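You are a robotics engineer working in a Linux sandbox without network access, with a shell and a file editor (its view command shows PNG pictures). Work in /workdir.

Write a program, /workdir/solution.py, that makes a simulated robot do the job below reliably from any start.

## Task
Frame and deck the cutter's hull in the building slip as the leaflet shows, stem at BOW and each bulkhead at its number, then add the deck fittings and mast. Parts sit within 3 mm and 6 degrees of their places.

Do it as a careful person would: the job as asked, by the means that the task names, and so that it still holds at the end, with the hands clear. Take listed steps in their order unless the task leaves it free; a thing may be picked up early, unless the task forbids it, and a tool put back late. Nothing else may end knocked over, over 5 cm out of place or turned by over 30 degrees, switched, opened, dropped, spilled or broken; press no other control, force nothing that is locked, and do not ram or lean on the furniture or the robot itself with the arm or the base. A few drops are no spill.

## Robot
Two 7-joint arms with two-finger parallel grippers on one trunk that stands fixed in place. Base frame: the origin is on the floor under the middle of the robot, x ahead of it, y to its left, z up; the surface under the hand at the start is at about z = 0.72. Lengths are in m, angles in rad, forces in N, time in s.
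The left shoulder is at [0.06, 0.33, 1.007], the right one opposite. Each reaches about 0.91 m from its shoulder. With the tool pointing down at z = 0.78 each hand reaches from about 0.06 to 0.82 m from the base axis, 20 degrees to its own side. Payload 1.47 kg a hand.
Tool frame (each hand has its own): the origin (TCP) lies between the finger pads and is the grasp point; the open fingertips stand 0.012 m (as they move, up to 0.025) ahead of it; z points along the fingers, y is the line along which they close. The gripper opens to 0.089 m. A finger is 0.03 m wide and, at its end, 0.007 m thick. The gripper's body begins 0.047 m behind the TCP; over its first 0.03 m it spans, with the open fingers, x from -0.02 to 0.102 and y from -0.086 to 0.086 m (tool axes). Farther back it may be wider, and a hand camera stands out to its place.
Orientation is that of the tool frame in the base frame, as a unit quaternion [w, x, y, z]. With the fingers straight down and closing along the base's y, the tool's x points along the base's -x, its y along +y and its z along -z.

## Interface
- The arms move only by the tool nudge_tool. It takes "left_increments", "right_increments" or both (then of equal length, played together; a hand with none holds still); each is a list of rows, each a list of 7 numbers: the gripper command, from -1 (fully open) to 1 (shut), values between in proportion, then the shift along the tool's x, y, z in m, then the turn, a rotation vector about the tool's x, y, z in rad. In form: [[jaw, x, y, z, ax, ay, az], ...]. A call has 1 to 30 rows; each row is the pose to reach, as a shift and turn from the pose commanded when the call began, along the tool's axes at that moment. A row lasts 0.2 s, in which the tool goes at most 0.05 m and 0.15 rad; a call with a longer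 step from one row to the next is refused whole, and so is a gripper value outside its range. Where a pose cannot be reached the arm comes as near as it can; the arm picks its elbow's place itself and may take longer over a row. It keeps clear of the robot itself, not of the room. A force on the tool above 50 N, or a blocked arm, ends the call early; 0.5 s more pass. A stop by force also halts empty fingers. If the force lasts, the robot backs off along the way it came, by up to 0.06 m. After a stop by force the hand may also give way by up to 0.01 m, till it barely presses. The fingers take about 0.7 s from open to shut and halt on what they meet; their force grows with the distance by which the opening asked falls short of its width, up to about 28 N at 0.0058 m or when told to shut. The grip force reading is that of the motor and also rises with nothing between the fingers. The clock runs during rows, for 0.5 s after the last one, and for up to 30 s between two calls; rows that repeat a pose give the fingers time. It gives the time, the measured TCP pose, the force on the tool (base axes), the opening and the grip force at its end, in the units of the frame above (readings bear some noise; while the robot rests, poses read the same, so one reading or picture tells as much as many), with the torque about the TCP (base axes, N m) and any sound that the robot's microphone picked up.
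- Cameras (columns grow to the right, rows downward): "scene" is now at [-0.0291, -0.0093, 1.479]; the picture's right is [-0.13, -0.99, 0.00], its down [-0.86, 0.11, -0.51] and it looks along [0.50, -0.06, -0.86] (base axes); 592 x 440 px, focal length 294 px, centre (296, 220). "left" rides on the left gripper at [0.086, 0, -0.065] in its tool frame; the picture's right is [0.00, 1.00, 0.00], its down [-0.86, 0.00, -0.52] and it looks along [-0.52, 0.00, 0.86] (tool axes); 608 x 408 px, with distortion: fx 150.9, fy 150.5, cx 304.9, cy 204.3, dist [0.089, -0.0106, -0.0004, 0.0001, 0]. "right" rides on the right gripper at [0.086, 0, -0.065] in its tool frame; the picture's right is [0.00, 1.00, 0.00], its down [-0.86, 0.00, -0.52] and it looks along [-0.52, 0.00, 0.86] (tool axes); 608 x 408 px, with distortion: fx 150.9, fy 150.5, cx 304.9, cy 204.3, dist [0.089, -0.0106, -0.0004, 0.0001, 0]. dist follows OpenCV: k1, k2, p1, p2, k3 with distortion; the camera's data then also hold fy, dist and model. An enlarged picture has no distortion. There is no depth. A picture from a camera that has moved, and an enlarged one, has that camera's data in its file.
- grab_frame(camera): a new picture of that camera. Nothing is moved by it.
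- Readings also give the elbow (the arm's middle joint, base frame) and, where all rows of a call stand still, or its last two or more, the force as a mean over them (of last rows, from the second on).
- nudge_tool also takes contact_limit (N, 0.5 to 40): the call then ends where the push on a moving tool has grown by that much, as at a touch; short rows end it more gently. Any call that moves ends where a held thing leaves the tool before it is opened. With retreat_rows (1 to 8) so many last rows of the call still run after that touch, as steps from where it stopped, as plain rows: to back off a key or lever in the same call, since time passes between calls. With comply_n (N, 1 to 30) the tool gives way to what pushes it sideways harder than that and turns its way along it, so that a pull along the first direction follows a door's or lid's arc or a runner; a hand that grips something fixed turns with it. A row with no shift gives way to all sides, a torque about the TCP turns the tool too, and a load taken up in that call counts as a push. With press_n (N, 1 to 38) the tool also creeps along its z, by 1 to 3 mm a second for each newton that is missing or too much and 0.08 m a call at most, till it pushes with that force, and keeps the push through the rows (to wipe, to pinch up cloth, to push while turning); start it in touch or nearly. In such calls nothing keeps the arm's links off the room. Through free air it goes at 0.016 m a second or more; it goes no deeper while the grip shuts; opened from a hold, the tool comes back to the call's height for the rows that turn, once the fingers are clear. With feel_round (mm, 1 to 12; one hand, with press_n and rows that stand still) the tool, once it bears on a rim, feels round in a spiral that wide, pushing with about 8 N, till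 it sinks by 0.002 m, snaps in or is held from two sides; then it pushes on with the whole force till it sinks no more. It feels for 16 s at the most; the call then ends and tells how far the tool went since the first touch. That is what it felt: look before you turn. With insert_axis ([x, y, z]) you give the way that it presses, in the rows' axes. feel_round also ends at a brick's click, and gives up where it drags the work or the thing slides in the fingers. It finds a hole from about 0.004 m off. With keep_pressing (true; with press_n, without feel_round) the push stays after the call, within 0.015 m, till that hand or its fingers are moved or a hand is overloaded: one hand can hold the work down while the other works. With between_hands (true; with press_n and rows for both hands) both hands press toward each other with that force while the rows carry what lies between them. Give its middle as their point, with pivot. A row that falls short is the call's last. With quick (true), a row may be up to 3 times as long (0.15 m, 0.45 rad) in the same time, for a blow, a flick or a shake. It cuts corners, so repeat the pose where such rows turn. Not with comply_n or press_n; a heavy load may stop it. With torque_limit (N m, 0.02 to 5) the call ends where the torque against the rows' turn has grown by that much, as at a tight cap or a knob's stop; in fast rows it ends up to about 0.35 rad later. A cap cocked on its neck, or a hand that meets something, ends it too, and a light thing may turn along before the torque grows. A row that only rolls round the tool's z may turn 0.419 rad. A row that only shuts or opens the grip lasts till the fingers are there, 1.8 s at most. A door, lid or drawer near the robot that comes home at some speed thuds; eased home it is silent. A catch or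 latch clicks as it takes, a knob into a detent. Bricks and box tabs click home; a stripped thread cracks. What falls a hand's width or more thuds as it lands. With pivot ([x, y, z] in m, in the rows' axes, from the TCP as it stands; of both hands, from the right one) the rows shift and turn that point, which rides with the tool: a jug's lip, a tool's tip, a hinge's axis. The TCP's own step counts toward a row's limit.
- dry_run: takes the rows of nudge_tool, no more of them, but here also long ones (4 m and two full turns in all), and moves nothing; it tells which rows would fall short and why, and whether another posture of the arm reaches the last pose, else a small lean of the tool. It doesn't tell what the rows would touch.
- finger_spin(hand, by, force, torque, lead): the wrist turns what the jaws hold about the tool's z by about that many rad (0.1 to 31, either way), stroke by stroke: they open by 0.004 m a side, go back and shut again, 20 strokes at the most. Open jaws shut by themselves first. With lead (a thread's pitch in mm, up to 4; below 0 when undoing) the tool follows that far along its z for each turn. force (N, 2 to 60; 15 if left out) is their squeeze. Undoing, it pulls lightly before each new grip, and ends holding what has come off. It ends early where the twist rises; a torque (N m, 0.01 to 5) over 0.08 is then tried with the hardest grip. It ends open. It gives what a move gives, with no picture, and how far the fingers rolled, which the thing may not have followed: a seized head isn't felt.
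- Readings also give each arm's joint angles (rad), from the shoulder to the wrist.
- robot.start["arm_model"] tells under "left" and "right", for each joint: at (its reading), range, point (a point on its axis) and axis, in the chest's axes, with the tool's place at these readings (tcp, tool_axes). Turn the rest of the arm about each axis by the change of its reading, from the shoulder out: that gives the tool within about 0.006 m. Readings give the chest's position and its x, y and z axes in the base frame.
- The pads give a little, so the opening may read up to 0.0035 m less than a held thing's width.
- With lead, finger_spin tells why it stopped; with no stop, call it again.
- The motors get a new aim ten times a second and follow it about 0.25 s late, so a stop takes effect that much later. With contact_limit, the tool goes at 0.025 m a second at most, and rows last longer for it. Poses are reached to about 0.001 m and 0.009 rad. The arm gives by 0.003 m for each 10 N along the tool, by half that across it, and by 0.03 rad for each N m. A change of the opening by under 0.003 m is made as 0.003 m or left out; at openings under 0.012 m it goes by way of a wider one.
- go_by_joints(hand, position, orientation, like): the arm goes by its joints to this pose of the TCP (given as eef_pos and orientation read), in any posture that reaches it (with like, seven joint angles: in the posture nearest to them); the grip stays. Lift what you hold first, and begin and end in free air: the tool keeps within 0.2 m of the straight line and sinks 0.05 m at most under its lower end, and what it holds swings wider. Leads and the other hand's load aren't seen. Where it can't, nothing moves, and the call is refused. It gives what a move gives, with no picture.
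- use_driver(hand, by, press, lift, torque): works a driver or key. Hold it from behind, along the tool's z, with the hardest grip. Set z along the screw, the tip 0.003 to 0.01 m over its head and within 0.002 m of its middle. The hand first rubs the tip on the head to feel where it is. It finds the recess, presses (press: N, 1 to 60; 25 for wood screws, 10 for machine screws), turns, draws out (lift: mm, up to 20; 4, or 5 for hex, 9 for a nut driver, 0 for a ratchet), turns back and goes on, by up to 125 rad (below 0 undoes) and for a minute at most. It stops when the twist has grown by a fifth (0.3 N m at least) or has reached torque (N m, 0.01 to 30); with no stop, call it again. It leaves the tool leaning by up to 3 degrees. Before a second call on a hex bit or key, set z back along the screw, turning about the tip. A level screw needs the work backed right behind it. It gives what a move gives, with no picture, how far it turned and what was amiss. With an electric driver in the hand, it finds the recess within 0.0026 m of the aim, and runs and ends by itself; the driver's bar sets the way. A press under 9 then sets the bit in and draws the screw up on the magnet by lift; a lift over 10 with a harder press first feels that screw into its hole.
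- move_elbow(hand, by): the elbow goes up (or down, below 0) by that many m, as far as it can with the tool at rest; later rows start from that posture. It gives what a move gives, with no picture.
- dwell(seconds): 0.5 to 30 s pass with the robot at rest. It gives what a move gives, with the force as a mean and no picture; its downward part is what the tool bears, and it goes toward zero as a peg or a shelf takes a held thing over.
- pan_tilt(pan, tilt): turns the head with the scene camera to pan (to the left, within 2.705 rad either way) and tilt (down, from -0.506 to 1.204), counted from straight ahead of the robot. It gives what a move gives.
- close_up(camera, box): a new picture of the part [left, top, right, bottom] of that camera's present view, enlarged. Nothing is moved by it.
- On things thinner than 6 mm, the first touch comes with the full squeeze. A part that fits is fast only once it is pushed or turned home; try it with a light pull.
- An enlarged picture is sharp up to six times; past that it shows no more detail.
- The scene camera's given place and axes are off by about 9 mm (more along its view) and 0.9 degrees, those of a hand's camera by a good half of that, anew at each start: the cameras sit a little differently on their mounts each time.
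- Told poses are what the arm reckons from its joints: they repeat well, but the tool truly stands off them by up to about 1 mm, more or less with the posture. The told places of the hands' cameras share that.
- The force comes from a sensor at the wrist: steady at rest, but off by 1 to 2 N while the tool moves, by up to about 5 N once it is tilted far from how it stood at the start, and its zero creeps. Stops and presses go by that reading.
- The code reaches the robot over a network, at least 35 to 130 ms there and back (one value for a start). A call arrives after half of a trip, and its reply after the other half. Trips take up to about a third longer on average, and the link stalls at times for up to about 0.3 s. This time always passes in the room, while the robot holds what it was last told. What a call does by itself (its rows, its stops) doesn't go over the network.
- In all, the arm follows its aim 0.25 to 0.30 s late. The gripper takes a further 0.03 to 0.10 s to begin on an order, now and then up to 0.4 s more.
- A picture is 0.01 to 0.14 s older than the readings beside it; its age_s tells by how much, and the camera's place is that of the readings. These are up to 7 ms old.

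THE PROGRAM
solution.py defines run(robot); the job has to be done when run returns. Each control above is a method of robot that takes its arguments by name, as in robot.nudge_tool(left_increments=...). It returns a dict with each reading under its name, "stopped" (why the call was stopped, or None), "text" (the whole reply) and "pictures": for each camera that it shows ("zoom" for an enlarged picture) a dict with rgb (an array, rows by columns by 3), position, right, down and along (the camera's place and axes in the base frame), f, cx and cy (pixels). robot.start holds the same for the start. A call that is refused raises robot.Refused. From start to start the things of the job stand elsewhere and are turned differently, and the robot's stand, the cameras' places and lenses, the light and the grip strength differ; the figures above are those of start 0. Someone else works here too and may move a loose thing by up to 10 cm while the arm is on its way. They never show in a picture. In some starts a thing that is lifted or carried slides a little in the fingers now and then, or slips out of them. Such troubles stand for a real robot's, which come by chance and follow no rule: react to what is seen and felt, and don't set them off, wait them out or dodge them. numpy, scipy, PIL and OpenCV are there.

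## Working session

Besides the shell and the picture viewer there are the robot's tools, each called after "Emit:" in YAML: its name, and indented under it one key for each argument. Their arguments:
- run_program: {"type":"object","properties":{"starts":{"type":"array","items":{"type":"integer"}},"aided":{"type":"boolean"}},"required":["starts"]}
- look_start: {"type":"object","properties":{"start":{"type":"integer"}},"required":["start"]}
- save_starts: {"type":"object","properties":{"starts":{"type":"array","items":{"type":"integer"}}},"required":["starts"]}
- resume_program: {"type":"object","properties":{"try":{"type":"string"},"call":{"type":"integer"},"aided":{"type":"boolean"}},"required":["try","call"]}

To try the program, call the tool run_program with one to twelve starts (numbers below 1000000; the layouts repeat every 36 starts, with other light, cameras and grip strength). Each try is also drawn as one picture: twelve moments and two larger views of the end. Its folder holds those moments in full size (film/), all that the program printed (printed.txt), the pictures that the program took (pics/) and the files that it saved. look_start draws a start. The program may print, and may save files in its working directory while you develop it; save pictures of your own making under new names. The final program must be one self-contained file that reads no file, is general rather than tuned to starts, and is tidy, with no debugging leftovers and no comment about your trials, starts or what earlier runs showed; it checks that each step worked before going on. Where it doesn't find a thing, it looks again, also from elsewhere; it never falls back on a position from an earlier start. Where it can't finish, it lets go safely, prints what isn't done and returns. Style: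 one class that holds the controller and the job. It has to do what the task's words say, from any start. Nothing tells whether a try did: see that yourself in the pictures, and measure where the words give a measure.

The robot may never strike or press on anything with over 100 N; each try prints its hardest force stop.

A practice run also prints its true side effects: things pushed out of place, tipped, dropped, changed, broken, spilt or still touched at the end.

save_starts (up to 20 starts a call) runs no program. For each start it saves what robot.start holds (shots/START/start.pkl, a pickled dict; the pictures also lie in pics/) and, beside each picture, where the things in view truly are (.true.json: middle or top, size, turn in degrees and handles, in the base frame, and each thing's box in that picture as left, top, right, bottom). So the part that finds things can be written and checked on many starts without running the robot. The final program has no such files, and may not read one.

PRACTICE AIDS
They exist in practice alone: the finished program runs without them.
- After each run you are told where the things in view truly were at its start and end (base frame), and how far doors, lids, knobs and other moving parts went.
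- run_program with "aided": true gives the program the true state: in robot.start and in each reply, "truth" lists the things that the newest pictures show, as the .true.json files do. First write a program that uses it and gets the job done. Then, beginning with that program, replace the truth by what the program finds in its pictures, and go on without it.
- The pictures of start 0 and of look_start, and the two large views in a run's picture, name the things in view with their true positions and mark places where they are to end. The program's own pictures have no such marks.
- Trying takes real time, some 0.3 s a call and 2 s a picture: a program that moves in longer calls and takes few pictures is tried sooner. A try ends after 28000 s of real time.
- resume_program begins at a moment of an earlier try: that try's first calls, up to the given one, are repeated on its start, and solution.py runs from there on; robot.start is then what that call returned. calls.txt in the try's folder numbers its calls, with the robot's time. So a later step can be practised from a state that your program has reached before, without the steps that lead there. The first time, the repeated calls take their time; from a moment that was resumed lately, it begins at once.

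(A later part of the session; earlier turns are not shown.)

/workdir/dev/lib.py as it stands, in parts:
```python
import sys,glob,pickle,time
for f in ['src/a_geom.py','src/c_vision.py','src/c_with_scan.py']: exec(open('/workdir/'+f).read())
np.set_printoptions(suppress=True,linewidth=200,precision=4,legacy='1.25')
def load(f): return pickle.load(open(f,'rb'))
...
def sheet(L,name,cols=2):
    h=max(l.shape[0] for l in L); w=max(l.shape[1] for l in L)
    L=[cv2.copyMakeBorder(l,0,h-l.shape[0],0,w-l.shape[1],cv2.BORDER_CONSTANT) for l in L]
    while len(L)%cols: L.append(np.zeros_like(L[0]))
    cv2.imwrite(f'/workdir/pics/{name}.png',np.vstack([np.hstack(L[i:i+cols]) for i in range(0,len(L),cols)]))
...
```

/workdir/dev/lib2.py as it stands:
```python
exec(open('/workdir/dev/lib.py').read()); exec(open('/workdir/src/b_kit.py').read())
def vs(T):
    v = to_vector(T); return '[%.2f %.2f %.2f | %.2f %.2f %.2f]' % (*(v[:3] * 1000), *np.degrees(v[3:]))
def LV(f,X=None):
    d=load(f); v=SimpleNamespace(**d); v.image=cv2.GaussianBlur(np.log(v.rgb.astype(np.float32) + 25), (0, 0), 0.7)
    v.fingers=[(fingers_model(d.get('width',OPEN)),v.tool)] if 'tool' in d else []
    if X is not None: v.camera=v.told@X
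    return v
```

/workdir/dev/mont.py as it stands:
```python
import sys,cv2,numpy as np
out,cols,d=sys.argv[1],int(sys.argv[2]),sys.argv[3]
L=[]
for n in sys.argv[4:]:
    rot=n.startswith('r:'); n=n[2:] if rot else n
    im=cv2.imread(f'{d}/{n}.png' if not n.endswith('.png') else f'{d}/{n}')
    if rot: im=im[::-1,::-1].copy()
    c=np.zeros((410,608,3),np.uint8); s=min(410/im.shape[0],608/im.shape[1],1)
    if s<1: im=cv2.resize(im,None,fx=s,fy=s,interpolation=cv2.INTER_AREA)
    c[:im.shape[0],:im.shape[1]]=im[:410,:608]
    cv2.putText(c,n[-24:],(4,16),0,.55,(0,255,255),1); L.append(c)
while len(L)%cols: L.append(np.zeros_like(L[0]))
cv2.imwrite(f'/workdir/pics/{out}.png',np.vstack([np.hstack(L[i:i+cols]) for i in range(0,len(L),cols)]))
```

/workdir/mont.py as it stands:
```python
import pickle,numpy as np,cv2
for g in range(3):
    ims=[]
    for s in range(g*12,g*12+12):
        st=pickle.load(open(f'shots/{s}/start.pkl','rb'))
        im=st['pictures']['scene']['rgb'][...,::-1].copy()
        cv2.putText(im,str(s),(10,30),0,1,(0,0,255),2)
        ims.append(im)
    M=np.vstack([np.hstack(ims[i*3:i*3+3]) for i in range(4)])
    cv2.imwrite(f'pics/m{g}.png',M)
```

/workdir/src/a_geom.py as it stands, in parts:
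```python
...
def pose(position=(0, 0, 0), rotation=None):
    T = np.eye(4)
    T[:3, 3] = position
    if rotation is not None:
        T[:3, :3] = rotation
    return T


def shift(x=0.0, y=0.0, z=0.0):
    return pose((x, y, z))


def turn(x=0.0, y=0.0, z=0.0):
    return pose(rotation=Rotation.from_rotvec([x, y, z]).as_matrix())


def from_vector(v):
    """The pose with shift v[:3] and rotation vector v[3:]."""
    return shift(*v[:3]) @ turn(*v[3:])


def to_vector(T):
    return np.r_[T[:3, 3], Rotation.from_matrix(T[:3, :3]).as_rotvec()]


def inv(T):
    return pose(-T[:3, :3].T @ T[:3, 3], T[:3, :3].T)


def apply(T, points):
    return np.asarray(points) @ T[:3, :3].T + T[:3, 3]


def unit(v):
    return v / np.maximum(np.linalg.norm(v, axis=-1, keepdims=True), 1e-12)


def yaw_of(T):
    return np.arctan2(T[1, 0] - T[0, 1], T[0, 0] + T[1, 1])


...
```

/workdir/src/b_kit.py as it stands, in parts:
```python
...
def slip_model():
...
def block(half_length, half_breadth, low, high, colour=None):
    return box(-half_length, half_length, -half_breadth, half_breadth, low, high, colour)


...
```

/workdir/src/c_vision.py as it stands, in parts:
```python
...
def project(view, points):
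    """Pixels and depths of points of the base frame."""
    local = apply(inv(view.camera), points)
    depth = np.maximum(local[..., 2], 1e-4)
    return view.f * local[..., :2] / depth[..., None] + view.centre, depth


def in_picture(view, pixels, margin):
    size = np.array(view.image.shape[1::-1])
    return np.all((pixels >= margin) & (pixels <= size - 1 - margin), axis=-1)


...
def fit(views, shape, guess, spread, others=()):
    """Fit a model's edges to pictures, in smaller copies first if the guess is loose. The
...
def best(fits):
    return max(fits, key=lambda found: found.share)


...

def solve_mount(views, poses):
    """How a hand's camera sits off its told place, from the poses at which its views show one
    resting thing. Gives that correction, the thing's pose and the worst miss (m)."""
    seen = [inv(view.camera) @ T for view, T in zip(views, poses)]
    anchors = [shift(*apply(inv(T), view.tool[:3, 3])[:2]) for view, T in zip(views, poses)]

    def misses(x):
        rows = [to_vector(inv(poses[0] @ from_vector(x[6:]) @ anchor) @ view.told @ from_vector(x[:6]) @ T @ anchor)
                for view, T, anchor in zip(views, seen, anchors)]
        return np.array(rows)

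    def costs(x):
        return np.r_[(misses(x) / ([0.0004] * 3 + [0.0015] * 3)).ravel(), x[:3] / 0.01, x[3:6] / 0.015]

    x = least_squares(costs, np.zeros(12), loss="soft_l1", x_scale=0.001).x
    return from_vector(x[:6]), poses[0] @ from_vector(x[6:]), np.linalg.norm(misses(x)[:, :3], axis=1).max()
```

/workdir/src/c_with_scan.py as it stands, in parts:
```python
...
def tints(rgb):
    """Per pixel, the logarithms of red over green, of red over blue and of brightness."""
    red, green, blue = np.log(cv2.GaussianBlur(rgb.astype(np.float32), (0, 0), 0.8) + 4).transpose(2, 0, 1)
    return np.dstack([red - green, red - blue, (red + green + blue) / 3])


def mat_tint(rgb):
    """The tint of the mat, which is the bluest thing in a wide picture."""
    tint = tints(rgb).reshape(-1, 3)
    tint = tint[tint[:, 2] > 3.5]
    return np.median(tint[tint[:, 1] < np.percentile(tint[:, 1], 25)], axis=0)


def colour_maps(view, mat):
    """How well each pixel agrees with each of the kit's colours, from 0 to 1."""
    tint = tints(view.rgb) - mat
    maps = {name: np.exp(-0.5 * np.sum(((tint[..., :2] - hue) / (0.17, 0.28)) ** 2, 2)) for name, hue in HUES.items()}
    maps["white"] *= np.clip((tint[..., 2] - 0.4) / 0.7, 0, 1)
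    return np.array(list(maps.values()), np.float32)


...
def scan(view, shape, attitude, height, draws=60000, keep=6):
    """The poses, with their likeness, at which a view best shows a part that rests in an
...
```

View /workdir/pics/m.png

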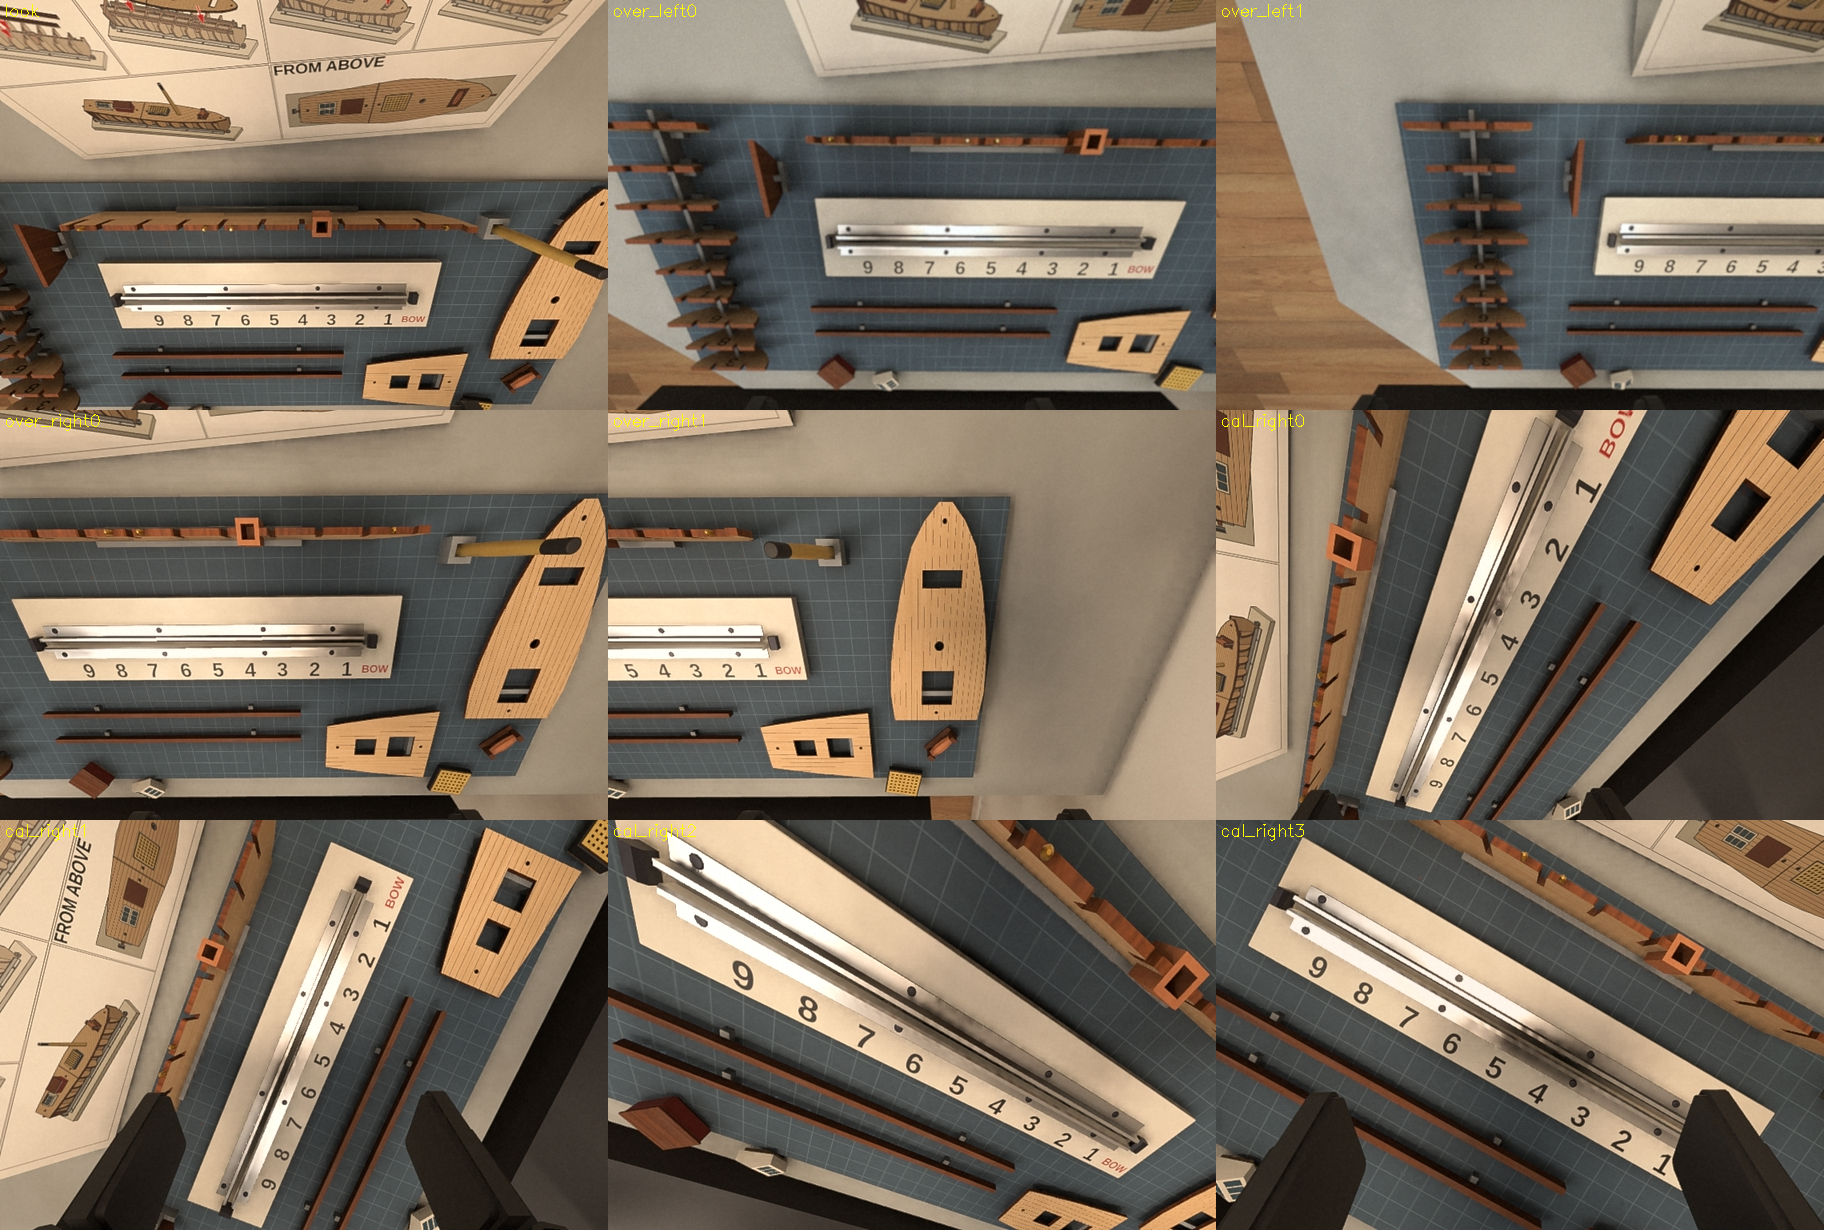

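```bash
cd /workdir; time python3 dev/t9.py
```

```text
0 mat [-0.04 -0.02  4.36] [0.31, 0.3, 0.3, 0.29, 0.28, 0.28] [446.22 -77.03 745.00 | 0.00 0.00 -89.88] [454.21 -91.18 756.65 | 0.06 0.40 -89.67] [0.88, 0.67] 0.5 0.1
   right [0.9, 0.91, 0.91, 0.88, 0.9, 0.91] [0.9, 0.91, 0.91, 0.87, 0.9, 0.92] [0.49 -0.09 12.23 | 0.30 -0.17 0.21] [449.98 -91.40 745.31 | -0.06 0.23 -89.90] 0.5 0.4 [array([-0.05, -0.03,  4.38], dtype=float32), array([-0.04, -0.01,  4.47], dtype=float32)]
   left [0.85, 0.83, 0.89, 0.91, 0.83, 0.88] [0.85, 0.83, 0.9, 0.89, 0.92, 0.88] [3.59 -0.17 -2.30 | 0.89 0.06 -0.40] [448.76 -92.13 744.60 | -0.51 0.58 -89.91] 0.4 0.4 [array([-0.11, -0.17,  4.38], dtype=float32), array([-0.11, -0.15,  4.42], dtype=float32)]
3 mat [-0.1  -0.16  4.48] [0.39, 0.39, 0.38, 0.37, 0.37, 0.37] [545.24 -54.82 745.00 | 0.00 0.00 90.56] [546.75 -39.85 739.32 | -1.06 1.12 -89.46] [0.68, 0.92] 0.4 0.1
   right [0.85, 0.88, 0.91, 0.83, 0.91, 0.91] [0.86, 0.88, 0.91, 0.85, 0.89, 0.91] [3.92 4.93 -4.19 | 0.55 -0.61 0.42] [548.97 -41.66 745.29 | -0.31 0.41 -90.11] 0.6 0.5 [array([-0.1 , -0.16,  4.42], dtype=float32), array([-0.09, -0.14,  4.54], dtype=float32)]
   left [0.89, 0.91, 0.91, 0.86, 0.92, 0.9] [0.9, 0.91, 0.91, 0.87, 0.92, 0.9] [0.04 2.11 -5.67 | 0.78 -0.17 -0.06] [548.46 -42.41 744.56 | -0.33 0.20 -90.09] 0.6 0.6 [array([-0.12, -0.18,  4.35], dtype=float32), array([-0.11, -0.17,  4.36], dtype=float32)]
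5 mat [-0.11 -0.19  4.24] [0.43, 0.41, 0.41, 0.4, 0.4, 0.39] [452.23 -259.01 745.00 | 0.00 0.00 90.12] [454.28 -243.37 742.08 | -0.23 0.24 -89.78] [0.65, 0.87] 0.4 0.1
   right [0.89, 0.93, 0.85, 0.85, 0.88, 0.9] [0.83, 0.86, 0.85, 0.85, 0.86, 0.89] [-0.15 4.45 -0.32 | 0.01 -0.25 0.00] [450.46 -242.01 744.85 | 0.13 0.05 -89.97] 0.5 0.5 [array([-0.12, -0.19,  4.33], dtype=float32), array([-0.11, -0.17,  4.5 ], dtype=float32)]
   left [0.87, 0.9, 0.83, 0.9, 0.79, 0.92] [0.88, 0.89, 0.83, 0.89, 0.79, 0.92] [-1.37 1.96 -2.47 | 0.06 0.43 -0.25] [449.85 -242.55 744.19 | -0.24 0.20 -89.84] 1.2 1.1 [array([-0.12, -0.18,  4.34], dtype=float32), array([-0.12, -0.17,  4.37], dtype=float32)]
8 mat [-0.13 -0.21  4.36] [0.38, 0.36, 0.35, 0.33, 0.32, 0.31] [491.59 -161.53 745.00 | 0.00 0.00 90.17] [490.28 -141.87 732.78 | -1.02 0.65 -89.96] [0.65, 0.87] 0.5 0.1
   right [0.83, 0.85, 0.88, 0.82, 0.92, 0.9] [0.84, 0.86, 0.91, 0.83, 0.9, 0.9] [1.82 3.81 -14.11 | 0.72 -0.30 -0.25] [499.39 -141.47 744.88 | -0.34 0.36 -89.91] 0.3 0.3 [array([-0.13, -0.21,  4.25], dtype=float32), array([-0.11, -0.18,  4.35], dtype=float32)]
   left [0.83, 0.86, 0.85, 0.91, 0.88, 0.88] [0.84, 0.85, 0.86, 0.9, 0.88, 0.88] [0.05 8.25 -1.08 | 0.42 -0.06 0.17] [499.89 -140.90 744.86 | -0.76 0.72 -89.91] 0.4 0.4 [array([-0.07, -0.13,  4.42], dtype=float32), array([-0.07, -0.12,  4.42], dtype=float32)]
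9 mat [-0.1  -0.15  4.16] [0.46, 0.46, 0.45, 0.44, 0.43, 0.42] [442.24 -65.90 745.00 | 0.00 0.00 89.82] [446.00 -45.54 744.10 | -0.56 0.80 -89.75] [0.69, 0.86] 0.6 0.1
   right [0.88, 0.91, 0.89, 0.87, 0.82, 0.89] [0.88, 0.93, 0.89, 0.87, 0.89, 0.89] [-2.37 1.24 -2.61 | 0.55 -0.19 0.33] [449.92 -42.56 745.24 | -0.40 0.34 -90.07] 0.7 0.6 [array([-0.11, -0.17,  4.31], dtype=float32), array([-0.09, -0.14,  4.4 ], dtype=float32)]
   left [0.82, 0.84, 0.71, 0.88, 0.86, 0.86] [0.84, 0.84, 0.86, 0.86, 0.86, 0.86] [2.13 5.16 7.31 | 0.19 -0.33 -0.15] [449.19 -42.82 744.82 | -0.71 0.46 -89.80] 4.5 0.4 [array([-0.09, -0.16,  4.15], dtype=float32), array([-0.09, -0.16,  4.24], dtype=float32)]
15 mat [-0.13 -0.21  4.51] [0.42, 0.41, 0.41, 0.4, 0.4, 0.39] [652.21 -148.29 745.00 | -0.00 -0.00 -90.01] [651.31 -145.73 742.16 | -0.43 0.28 -89.82] [0.91, 0.61] 0.6 0.2
   right [0.85, 0.9, 0.89, 0.86, 0.9, 0.89] [0.86, 0.89, 0.9, 0.83, 0.89, 0.88] [-2.67 3.59 -2.57 | 0.36 -0.35 0.04] [650.94 -141.65 745.63 | -0.06 0.24 -90.02] 0.5 0.5 [array([-0.13, -0.21,  4.46], dtype=float32), array([-0.12, -0.19,  4.66], dtype=float32)]
   left [0.82, 0.75, 0.79, 0.82, 0.78, 0.82] [0.82, 0.75, 0.79, 0.82, 0.79, 0.83] [0.26 -3.05 0.19 | 0.36 0.10 -0.29] [650.34 -142.06 745.17 | 0.59 -0.47 -89.85] 2.0 1.2 [array([-0.12, -0.19,  4.39], dtype=float32), array([-0.11, -0.17,  4.42], dtype=float32)]
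23 mat [-0.06 -0.1   4.48] [0.38, 0.37, 0.36, 0.36, 0.36, 0.36] [592.17 -102.53 745.00 | 0.00 0.00 90.37] [592.28 -84.76 740.60 | -0.27 0.22 -90.15] [0.67, 0.91] 0.6 0.2
   right [0.83, 0.87, 0.89, 0.83, 0.86, 0.65] [0.83, 0.87, 0.88, 0.86, 0.85, 0.9] [7.49 -3.02 -6.09 | 0.24 -0.05 -0.32] [599.35 -91.11 744.34 | -0.17 0.28 -89.94] 7.8 0.6 [array([-0.06, -0.1 ,  4.36], dtype=float32), array([-0.04, -0.07,  4.43], dtype=float32)]
   left [0.83, 0.62, 0.8, 0.91, 0.87, 0.89] [0.83, 0.89, 0.82, 0.91, 0.89, 0.9] [2.30 -1.27 -8.43 | 0.33 -0.14 0.41] [599.43 -90.64 744.51 | 0.04 0.08 -89.98] 10.1 0.4 [array([-0.08, -0.12,  4.44], dtype=float32), array([-0.07, -0.1 ,  4.43], dtype=float32)]
29 mat [-0.07 -0.1   4.47] [0.3, 0.29, 0.28, 0.28, 0.27, 0.27] [498.75 -270.20 745.00 | 0.00 0.00 89.51] [503.99 -242.82 752.58 | -1.19 0.62 -90.17] [0.6, 0.89] 0.6 0.2
   right [0.87, 0.92, 0.87, 0.82, 0.89, 0.82] [0.87, 0.92, 0.88, 0.83, 0.89, 0.84] [0.22 3.36 10.83 | 0.49 -0.19 -0.18] [499.21 -241.82 743.88 | -0.12 0.15 -90.20] 0.7 0.7 [array([-0.07, -0.1 ,  4.53], dtype=float32), array([-0.06, -0.08,  4.49], dtype=float32)]
   left [0.88, 0.86, 0.85, 0.89, 0.84, 0.87] [0.88, 0.87, 0.88, 0.87, 0.81, 0.88] [3.31 -0.46 3.27 | 0.34 0.19 -0.34] [499.95 -241.96 744.02 | -0.15 0.14 -89.98] 1.0 0.9 [array([-0.05, -0.07,  4.4 ], dtype=float32), array([-0.04, -0.05,  4.43], dtype=float32)]
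real	0m22.130s
user	0m36.318s
sys	0m0.707s
```

```bash
cd /workdir; python3 - <<'E'
import re
s=open('src/c_vision.py').read()
i=s.index('def solve_mount')
s=s[:i]+'''def solve_mount(views, fits):
    """How a hand's camera sits off its told place, from fits of one thing that rests level in
    its views. Gives that correction, the thing's pose and the worst miss in standard deviations."""
    seen = [inv(view.camera) @ found.pose for view, found in zip(views, fits)]
    scales = []
    for view, found in zip(views, fits):
        wobble = adjoint(inv(found.pose) @ view.tool) * ([0.0004] * 3 + [0.001] * 3)
        scales.append(np.linalg.inv(np.linalg.cholesky(9 * found.covariance + wobble @ wobble.T)))

    def thing(x):
        return pose(fits[0].pose[:3, 3] + x[6:9]) @ turn(z=yaw_of(fits[0].pose) + x[9])

    def misses(x):
        return np.array([scale @ to_vector(inv(thing(x)) @ view.told @ from_vector(x[:6]) @ T)
                         for view, T, scale in zip(views, seen, scales)])

    x = least_squares(lambda x: np.r_[misses(x).ravel(), x[:3] / 0.008, x[3:6] / 0.008], np.zeros(10),
                      loss="soft_l1", x_scale=0.001).x
    return from_vector(x[:6]), thing(x), np.abs(misses(x)).max()
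'''
open('src/c_vision.py','w').write(s)
s=open('src/a_geom.py').read()
s=s.replace('''def unit(v):''','''def adjoint(T):
    """Carries a small shift and turn from the axes of a pose into the axes that it is given in."""
    R = T[:3, :3]
    return np.block([[R, np.cross(T[:3, 3], R.T).T], [np.zeros((3, 3)), R]])


def unit(v):''')
open('src/a_geom.py','w').write(s)
E
cat > dev/t9.py <<'E'
exec(open('/workdir/dev/lib2.py').read())
slip=slip_model(); out={}
for s in(0,3,5,8,9,15,23,29):
    d=f'runs/012_start{s}/'; v=LV(d+'look.pkl'); mat=mat_tint(v.rgb); v.maps=colour_maps(v,mat); t=time.time()
    c=scan(v,slip,np.eye(4),.745); t1=time.time()-t
    F=[fit([v],slip,T@X,[.008,.005,.008,.02,.015,.015]) for _,T in c[:1] for X in(np.eye(4),shift(.016)@turn(z=np.pi))]; f=best(F)
    for h in('right','left'):
        V=[LV(d+f'cal_{h}{i}.pkl') for i in range(6)]
        F=[fit([x],slip,f.pose,[.008,.008,.008,.02,.02,.02]) for x in V]
        k=[i for i in range(6) if F[i].share>.6]
        X,S,miss=solve_mount([V[i] for i in k],[F[i] for i in k])
        for x in V: x.camera=x.told@X
        F2=[fit([x],slip,S,[.002,.002,.002,.006,.006,.006]) for x in V]
        X2,S2,miss2=solve_mount(V,F2); out[s,h]=X2; out[s,h,'S']=S2
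        print(s,h,vs(X2),vs(S2),round(miss,1),round(miss2,1))
        if s in(0,8):
            for x,g in zip(V,F2): print('      ',vs(inv(S2)@x.told@X2@inv(x.camera)@g.pose),(np.sqrt(np.diag(g.covariance))*[1e3,1e3,1e3,57,57,57]).round(2))
pickle.dump(out,open('dev/cal.pkl','wb'))
E
time python3 dev/t9.py
```

```text
0 right [-0.57 -0.96 12.15 | 0.11 0.06 0.27] [449.98 -91.31 745.34 | 0.00 0.00 -89.88] 0.6 0.7
       [0.16 0.13 0.17 | -0.21 0.07 -0.02] [0.17 0.08 0.21 0.27 0.11 0.04]
       [-0.01 -0.10 0.09 | -0.27 0.13 0.08] [0.24 0.08 0.2  0.28 0.12 0.04]
       [0.15 -0.03 0.03 | -0.09 0.09 -0.02] [0.19 0.07 0.13 0.2  0.08 0.04]
       [0.14 0.04 -0.27 | -0.26 0.08 -0.01] [0.19 0.07 0.27 0.24 0.13 0.03]
       [0.03 -0.07 -0.29 | 0.21 0.05 -0.02] [0.24 0.08 0.17 0.27 0.12 0.03]
       [0.02 -0.02 0.04 | 0.17 0.04 -0.02] [0.21 0.08 0.17 0.25 0.11 0.04]
0 left [4.00 -1.12 -2.42 | 0.68 -0.04 -0.32] [448.78 -92.06 744.72 | -0.00 -0.00 -90.02] 1.0 0.8
       [0.06 0.34 -0.11 | 0.29 0.07 -0.03] [0.21 0.09 0.18 0.24 0.11 0.04]
       [0.23 -0.13 0.23 | 0.21 0.10 -0.02] [0.19 0.11 0.47 0.26 0.17 0.05]
       [0.12 -0.13 0.12 | -0.51 0.04 0.03] [0.15 0.08 0.21 0.22 0.1  0.04]
       [-0.21 -0.11 -0.18 | -0.40 -0.05 0.01] [0.23 0.08 0.21 0.28 0.12 0.04]
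       [0.14 -0.04 -0.09 | -0.43 0.09 0.01] [0.24 0.08 0.2  0.28 0.13 0.04]
       [-0.18 0.07 -0.15 | -0.39 0.04 0.02] [0.22 0.09 0.2  0.26 0.12 0.04]
3 right [2.36 3.80 -4.31 | 0.32 -0.29 0.43] [548.95 -41.64 745.23 | -0.00 -0.00 -90.02] 0.8 0.7
3 left [0.59 0.76 -5.73 | 0.52 -0.30 -0.12] [548.48 -42.45 744.55 | -0.00 -0.00 -90.08] 0.6 0.5
5 right [-0.97 4.09 -0.49 | -0.09 -0.09 0.05] [450.45 -241.94 744.97 | 0.00 0.00 -89.96] 0.7 0.5
5 left [-0.40 1.00 -2.82 | -0.17 0.22 -0.26] [449.77 -242.49 744.46 | 0.00 0.00 -89.90] 0.8 0.5
8 right [0.91 3.09 -14.20 | 0.58 -0.12 -0.23] [499.37 -141.52 744.88 | 0.00 0.00 -89.87] 0.7 0.5
       [0.02 0.04 0.05 | -0.22 0.06 -0.02] [0.17 0.09 0.27 0.29 0.13 0.04]
       [-0.10 0.05 -0.17 | -0.13 -0.01 0.00] [0.26 0.09 0.25 0.3  0.15 0.04]
       [0.00 0.02 0.13 | -0.25 -0.06 -0.00] [0.22 0.08 0.16 0.22 0.1  0.05]
       [0.06 0.01 -0.26 | -0.26 -0.05 0.01] [0.19 0.07 0.21 0.25 0.11 0.03]
       [-0.11 -0.26 0.07 | 0.24 -0.02 0.04] [0.26 0.09 0.21 0.29 0.14 0.04]
       [-0.15 0.08 0.11 | 0.09 -0.10 -0.01] [0.21 0.09 0.22 0.27 0.13 0.04]
8 left [0.29 7.48 -1.12 | 0.26 -0.12 0.19] [499.87 -140.90 744.81 | 0.00 0.00 -89.97] 1.1 0.6
       [-0.08 0.21 -0.07 | 0.27 0.01 -0.04] [0.19 0.09 0.21 0.24 0.11 0.04]
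       [0.04 -0.20 -0.00 | 0.16 0.05 0.02] [0.19 0.1  0.47 0.26 0.17 0.04]
       [-0.07 0.14 0.21 | -0.43 -0.08 0.03] [0.16 0.09 0.41 0.26 0.15 0.04]
       [0.07 -0.04 -0.14 | -0.40 -0.06 0.03] [0.23 0.08 0.2  0.28 0.12 0.04]
       [0.05 -0.22 -0.09 | -0.42 0.01 0.01] [0.25 0.08 0.18 0.28 0.13 0.04]
       [-0.01 0.11 0.26 | -0.38 -0.03 0.00] [0.23 0.08 0.2  0.27 0.12 0.04]
9 right [-3.38 0.18 -2.68 | 0.32 0.02 0.32] [449.88 -42.72 745.31 | -0.00 -0.00 -90.00] 0.8 0.6
9 left [2.71 4.04 7.09 | -0.05 -0.47 -0.07] [449.22 -43.00 744.99 | 0.00 0.00 -89.92] 5.2 0.8
15 right [-3.77 2.92 -2.67 | 0.22 -0.12 0.04] [650.91 -141.61 745.74 | 0.00 0.00 -89.95] 0.6 0.5
15 left [-0.15 -2.87 0.04 | 0.39 0.17 -0.12] [650.30 -142.05 745.11 | 0.00 0.00 -89.97] 1.2 0.8
23 right [7.17 -3.39 -6.13 | 0.17 0.01 -0.24] [599.37 -91.06 744.32 | 0.00 0.00 -89.99] 9.9 0.8
23 left [2.41 -1.51 -8.52 | 0.26 -0.15 0.32] [599.44 -90.50 744.62 | 0.00 0.00 -89.91] 11.0 0.6
29 right [-0.04 2.74 10.78 | 0.36 -0.12 -0.16] [499.25 -241.86 743.95 | -0.00 -0.00 -90.21] 0.8 0.6
29 left [3.57 -0.80 2.95 | 0.24 0.14 -0.33] [499.89 -241.93 744.32 | -0.00 -0.00 -90.03] 1.0 0.6
real	0m21.800s
user	0m37.329s
sys	0m0.814s
```

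```bash
cd /workdir; cat > dev/t10.py <<'E'
exec(open('/workdir/dev/lib2.py').read())
cal=load('dev/cal.pkl'); slip=slip_model()
rows={}
for s in(0,3,5,8,9,15,23,29):
    d=f'runs/012_start{s}/'; tr=load(d+'truth.pkl')
    for h in('right','left'):
        v=LV(d+f'over_{h}0.pkl',cal[s,h]); S=cal[s,h,'S']; t=tints(v.rgb); m=mat_tint(v.rgb)
        def at(P):
            p=project(v,np.array(P))[0]; p=p[in_picture(v,p,2)]; p=np.round(p).astype(int)
            return np.median(t[p[:,1],p[:,0]],0)-m if len(p) else np.full(3,np.nan)
        c=lambda n,i=0:np.array([q for q in tr if q['name']==n][i]['centre'])
        r={'white':at(apply(S,[[x,.032,0] for x in np.linspace(-.15,.15,9)])),'mat':at(apply(S,[[x,.065,-.016] for x in np.linspace(-.15,.15,9)])),
           'ply':at(c('aft deck')+[[x,y,.003] for x in(-.027,.027) for y in(-.03,0,.03)]),
           'str':at(c('deck stringer')+[[0,y,.005] for y in np.linspace(-.1,.1,9)]),
           'keel':at(c('false keel')+[[0,y,.029] for y in np.linspace(-.1,.1,9)]),
           'table':at(apply(S,[[x,.17,-.025] for x in np.linspace(-.15,.15,9)]))}
        print(s,h,m.round(2),' '.join(f'{k}{x.round(2)}' for k,x in r.items()))
E
python3 dev/t10.py; for s in 3 15 23 9; do python3 dev/mont.py m$s 2 runs/012_start$s over_left1 over_right1; done; python3 -c "
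import cv2,numpy as np
cv2.imwrite('pics/m.png',np.vstack([cv2.imread(f'pics/m{s}.png') for s in(3,15,23,9)]))"
```

```text
0 right [-0.05 -0.03  4.38] white[0.18 0.35 0.98] mat[0.02 0.03 0.04] ply[0.34 0.72 0.68] str[0.5  0.8  0.06] keel[0.65 1.12 0.12] table[0.19 0.35 0.82]
0 left [-0.11 -0.17  4.38] white[0.2  0.39 0.92] mat[ 0.02  0.03 -0.07] ply[0.34 0.74 0.74] str[ 0.53  0.88 -0.11] keel[ 0.62  1.09 -0.05] table[0.19 0.36 0.77]
3 right [-0.1  -0.16  4.42] white[0.18 0.36 0.98] mat[0.01 0.02 0.04] ply[0.34 0.72 0.7 ] str[ 0.52  0.84 -0.07] keel[0.59 1.02 0.1 ] table[0.16 0.31 0.71]
3 left [-0.12 -0.18  4.35] white[0.19 0.38 0.93] mat[ 0.02  0.01 -0.02] ply[0.36 0.77 0.67] str[ 0.51  0.85 -0.14] keel[0.57 0.99 0.01] table[0.17 0.31 0.67]
5 right [-0.12 -0.19  4.33] white[0.18 0.36 1.02] mat[0.01 0.02 0.06] ply[0.35 0.74 0.62] str[0.49 0.78 0.06] keel[0.63 1.1  0.07] table[0.17 0.32 0.68]
5 left [-0.12 -0.18  4.34] white[0.2  0.4  0.97] mat[ 0.02  0.04 -0.02] ply[0.34 0.74 0.65] str[ 0.53  0.87 -0.03] keel[ 0.65  1.14 -0.03] table[0.17 0.33 0.67]
8 right [-0.13 -0.21  4.25] white[0.18 0.36 1.02] mat[0.02 0.02 0.08] ply[0.34 0.74 0.67] str[ 0.51  0.84 -0.01] keel[0.62 1.06 0.1 ] table[0.17 0.32 0.69]
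8 left [-0.07 -0.13  4.42] white[0.2  0.39 0.91] mat[ 0.02  0.02 -0.03] ply[0.35 0.75 0.73] str[ 0.51  0.86 -0.1 ] keel[ 0.65  1.15 -0.  ] table[0.17 0.33 0.66]
9 right [-0.11 -0.17  4.31] white[0.19 0.37 0.95] mat[0.01 0.03 0.04] ply[0.34 0.74 0.7 ] str[0.52 0.83 0.02] keel[0.64 1.11 0.05] table[0.19 0.36 0.7 ]
9 left [-0.09 -0.16  4.15] white[0.19 0.39 0.93] mat[ 0.02  0.02 -0.03] ply[0.35 0.76 0.74] str[ 0.54  0.88 -0.12] keel[ 0.64  1.12 -0.01] table[0.19 0.36 0.76]
15 right [-0.13 -0.21  4.46] white[0.16 0.33 1.  ] mat[0.02 0.02 0.08] ply[0.34 0.73 0.64] str[0.49 0.78 0.09] keel[0.62 1.09 0.12] table[0.17 0.32 0.68]
15 left [-0.12 -0.19  4.39] white[0.18 0.36 0.93] mat[0.03 0.03 0.01] ply[0.34 0.74 0.69] str[ 0.51  0.82 -0.07] keel[ 0.67  1.2  -0.03] table[nan nan nan]
23 right [-0.06 -0.1   4.36] white[0.16 0.34 1.01] mat[0.02 0.02 0.08] ply[0.33 0.72 0.66] str[0.5  0.82 0.05] keel[0.63 1.08 0.1 ] table[0.16 0.31 0.69]
23 left [-0.08 -0.12  4.44] white[0.18 0.36 0.94] mat[ 0.02  0.02 -0.01] ply[0.34 0.74 0.71] str[ 0.51  0.84 -0.06] keel[0.63 1.1  0.07] table[0.16 0.31 0.64]
29 right [-0.07 -0.1   4.53] white[0.11 0.26 0.96] mat[0.02 0.02 0.07] ply[0.33 0.72 0.58] str[0.49 0.78 0.06] keel[ 0.62  1.06 -0.  ] table[0.16 0.31 0.67]
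29 left [-0.05 -0.07  4.4 ] white[0.18 0.37 0.95] mat[ 0.02  0.04 -0.01] ply[0.33 0.72 0.62] str[ 0.53  0.87 -0.05] keel[ 0.66  1.14 -0.01] table[0.16 0.32 0.7 ]
```

View /workdir/pics/m.png

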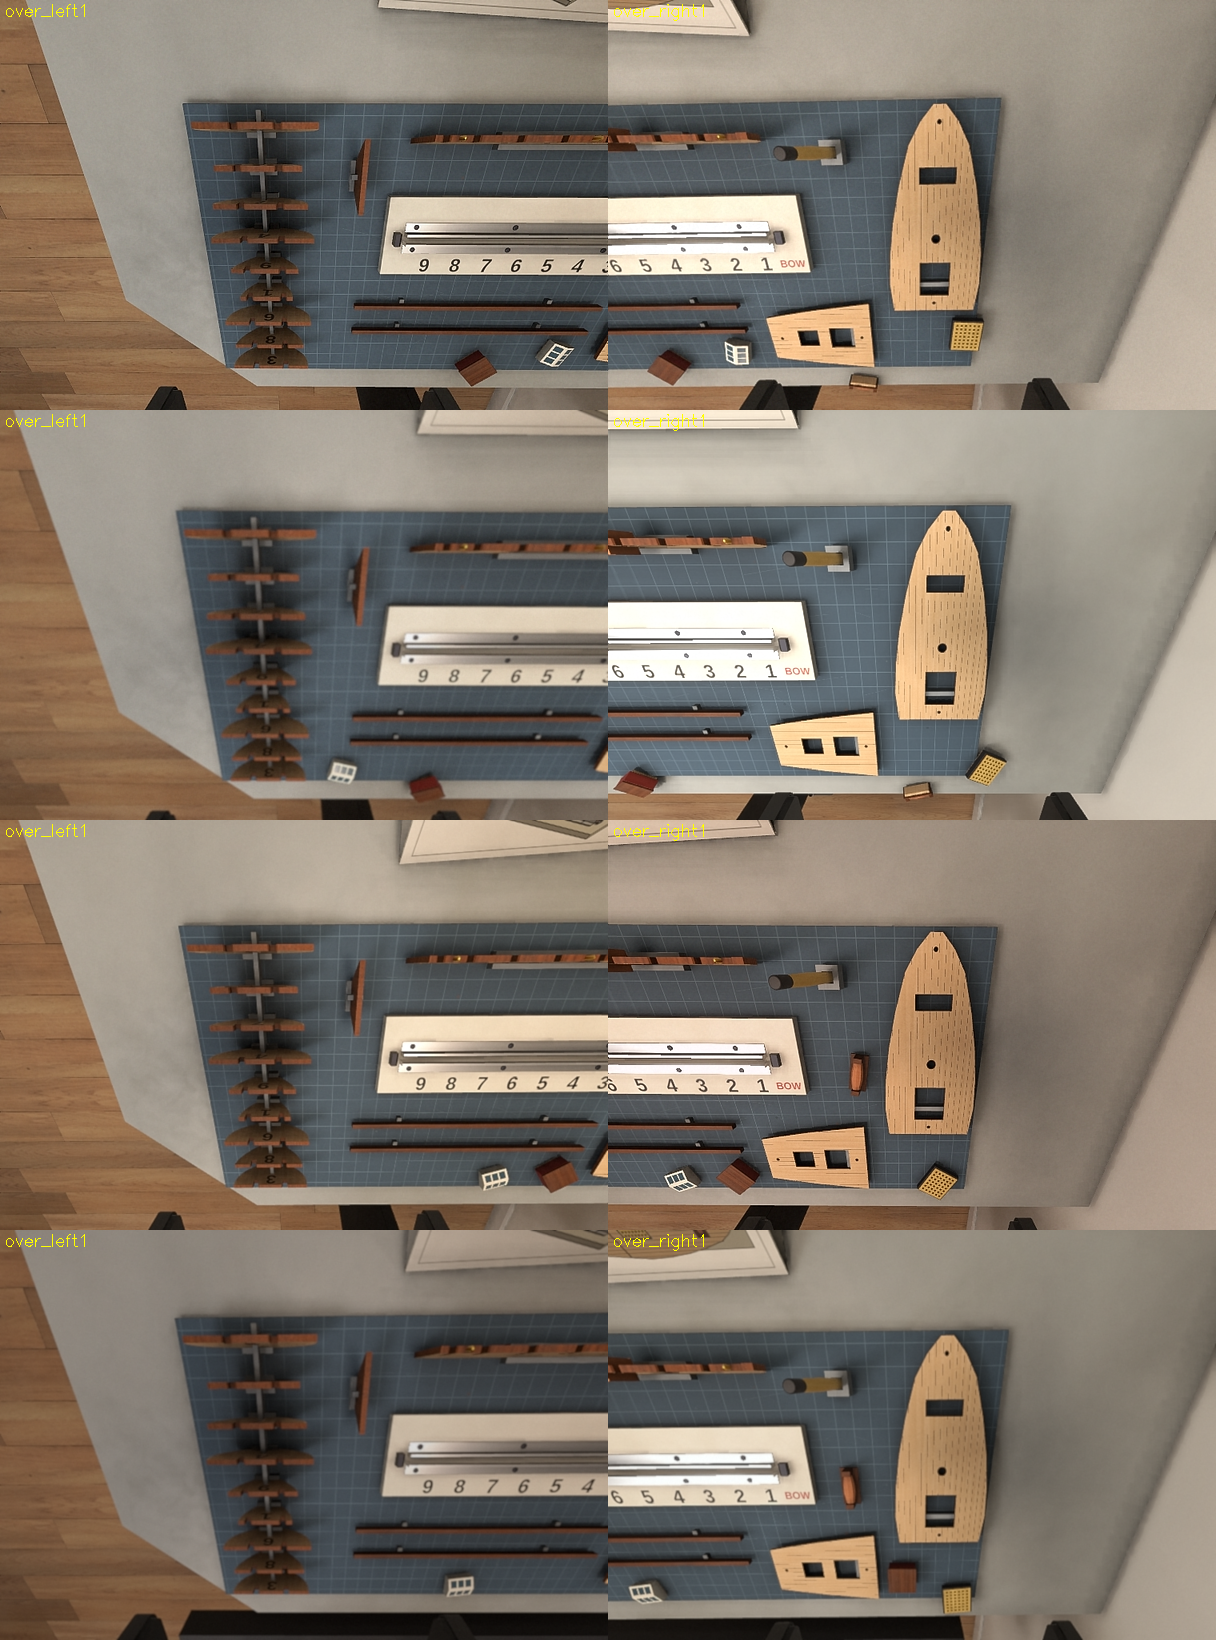

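```bash
cd /workdir; cat > dev/t10.py <<'E'
exec(open('/workdir/dev/lib2.py').read())
def show(f,pts):
    v=LV(f); m=mat_tint(v.rgb); t=tints(v.rgb)-m
    for n,(x,y) in pts.items(): print(f[-30:],n,np.median(t[y-1:y+2,x-1:x+2].reshape(-1,3),0).round(2))
show('runs/012_start3/over_right1.pkl',{'mast':(205,152),'head':(178,153),'holder':(234,145),'grat':(359,334),'comp':(60,366),'sky':(129,352),'wind':(256,381),'foredeck':(335,210),'floor':(300,400)})
show('runs/012_start23/over_right1.pkl',{'mast':(200,162),'grat':(330,362),'comp':(131,355),'sky':(73,360),'wind':(250,254)})
show('runs/012_start3/over_left1.pkl',{'b5':(220,126),'b7face':(230,211),'b4face':(235,246),'b4top':(235,238),'b3face':(240,361),'b3top':(240,366),'transomtop':(365,175),'transomface':(359,160),'rack':(262,185),'floor':(50,300),'comp':(475,367)})
L=[]
for f in('runs/012_start3/over_right1.pkl','runs/012_start15/over_left1.pkl'):
    v=LV(f); t=tints(v.rgb)-mat_tint(v.rgb)
    L+=[v.rgb[...,::-1],cv2.applyColorMap(np.clip(t[...,0]*350,0,255).astype(np.uint8),cv2.COLORMAP_TURBO),cv2.applyColorMap(np.clip((t[...,1]-1.7*t[...,0])*400+100,0,255).astype(np.uint8),cv2.COLORMAP_TURBO)]
sheet(L,'m',3)
E
python3 dev/t10.py
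```

```text
uns/012_start3/over_right1.pkl mast [ 0.34  1.02 -0.06]
uns/012_start3/over_right1.pkl head [ 0.19  0.37 -0.79]
uns/012_start3/over_right1.pkl holder [ 0.12  0.24 -0.52]
uns/012_start3/over_right1.pkl grat [0.32 0.94 0.4 ]
uns/012_start3/over_right1.pkl comp [ 0.56  0.94 -0.07]
uns/012_start3/over_right1.pkl sky [0.12 0.26 0.8 ]
uns/012_start3/over_right1.pkl wind [ 0.39  0.81 -0.03]
uns/012_start3/over_right1.pkl foredeck [0.33 0.71 0.45]
uns/012_start3/over_right1.pkl floor [0.4 0.8 0.1]
ns/012_start23/over_right1.pkl mast [ 0.36  1.06 -0.1 ]
ns/012_start23/over_right1.pkl grat [0.31 0.9  0.42]
ns/012_start23/over_right1.pkl comp [ 0.55  0.93 -0.06]
ns/012_start23/over_right1.pkl sky [0.07 0.19 0.71]
ns/012_start23/over_right1.pkl wind [0.59 1.09 0.27]
runs/012_start3/over_left1.pkl b5 [ 0.63  1.08 -0.11]
runs/012_start3/over_left1.pkl b7face [ 0.06  0.05 -0.15]
runs/012_start3/over_left1.pkl b4face [-0.02 -0.05 -0.08]
runs/012_start3/over_left1.pkl b4top [ 0.49  0.9  -0.21]
runs/012_start3/over_left1.pkl b3face [ 0.4   0.86 -0.24]
runs/012_start3/over_left1.pkl b3top [0.53 0.96 0.02]
runs/012_start3/over_left1.pkl transomtop [0.56 0.92 0.11]
runs/012_start3/over_left1.pkl transomface [ 0.54  0.92 -0.73]
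runs/012_start3/over_left1.pkl rack [0.14 0.24 0.22]
runs/012_start3/over_left1.pkl floor [0.39 0.79 0.33]
runs/012_start3/over_left1.pkl comp [ 0.58  1.01 -0.18]
```

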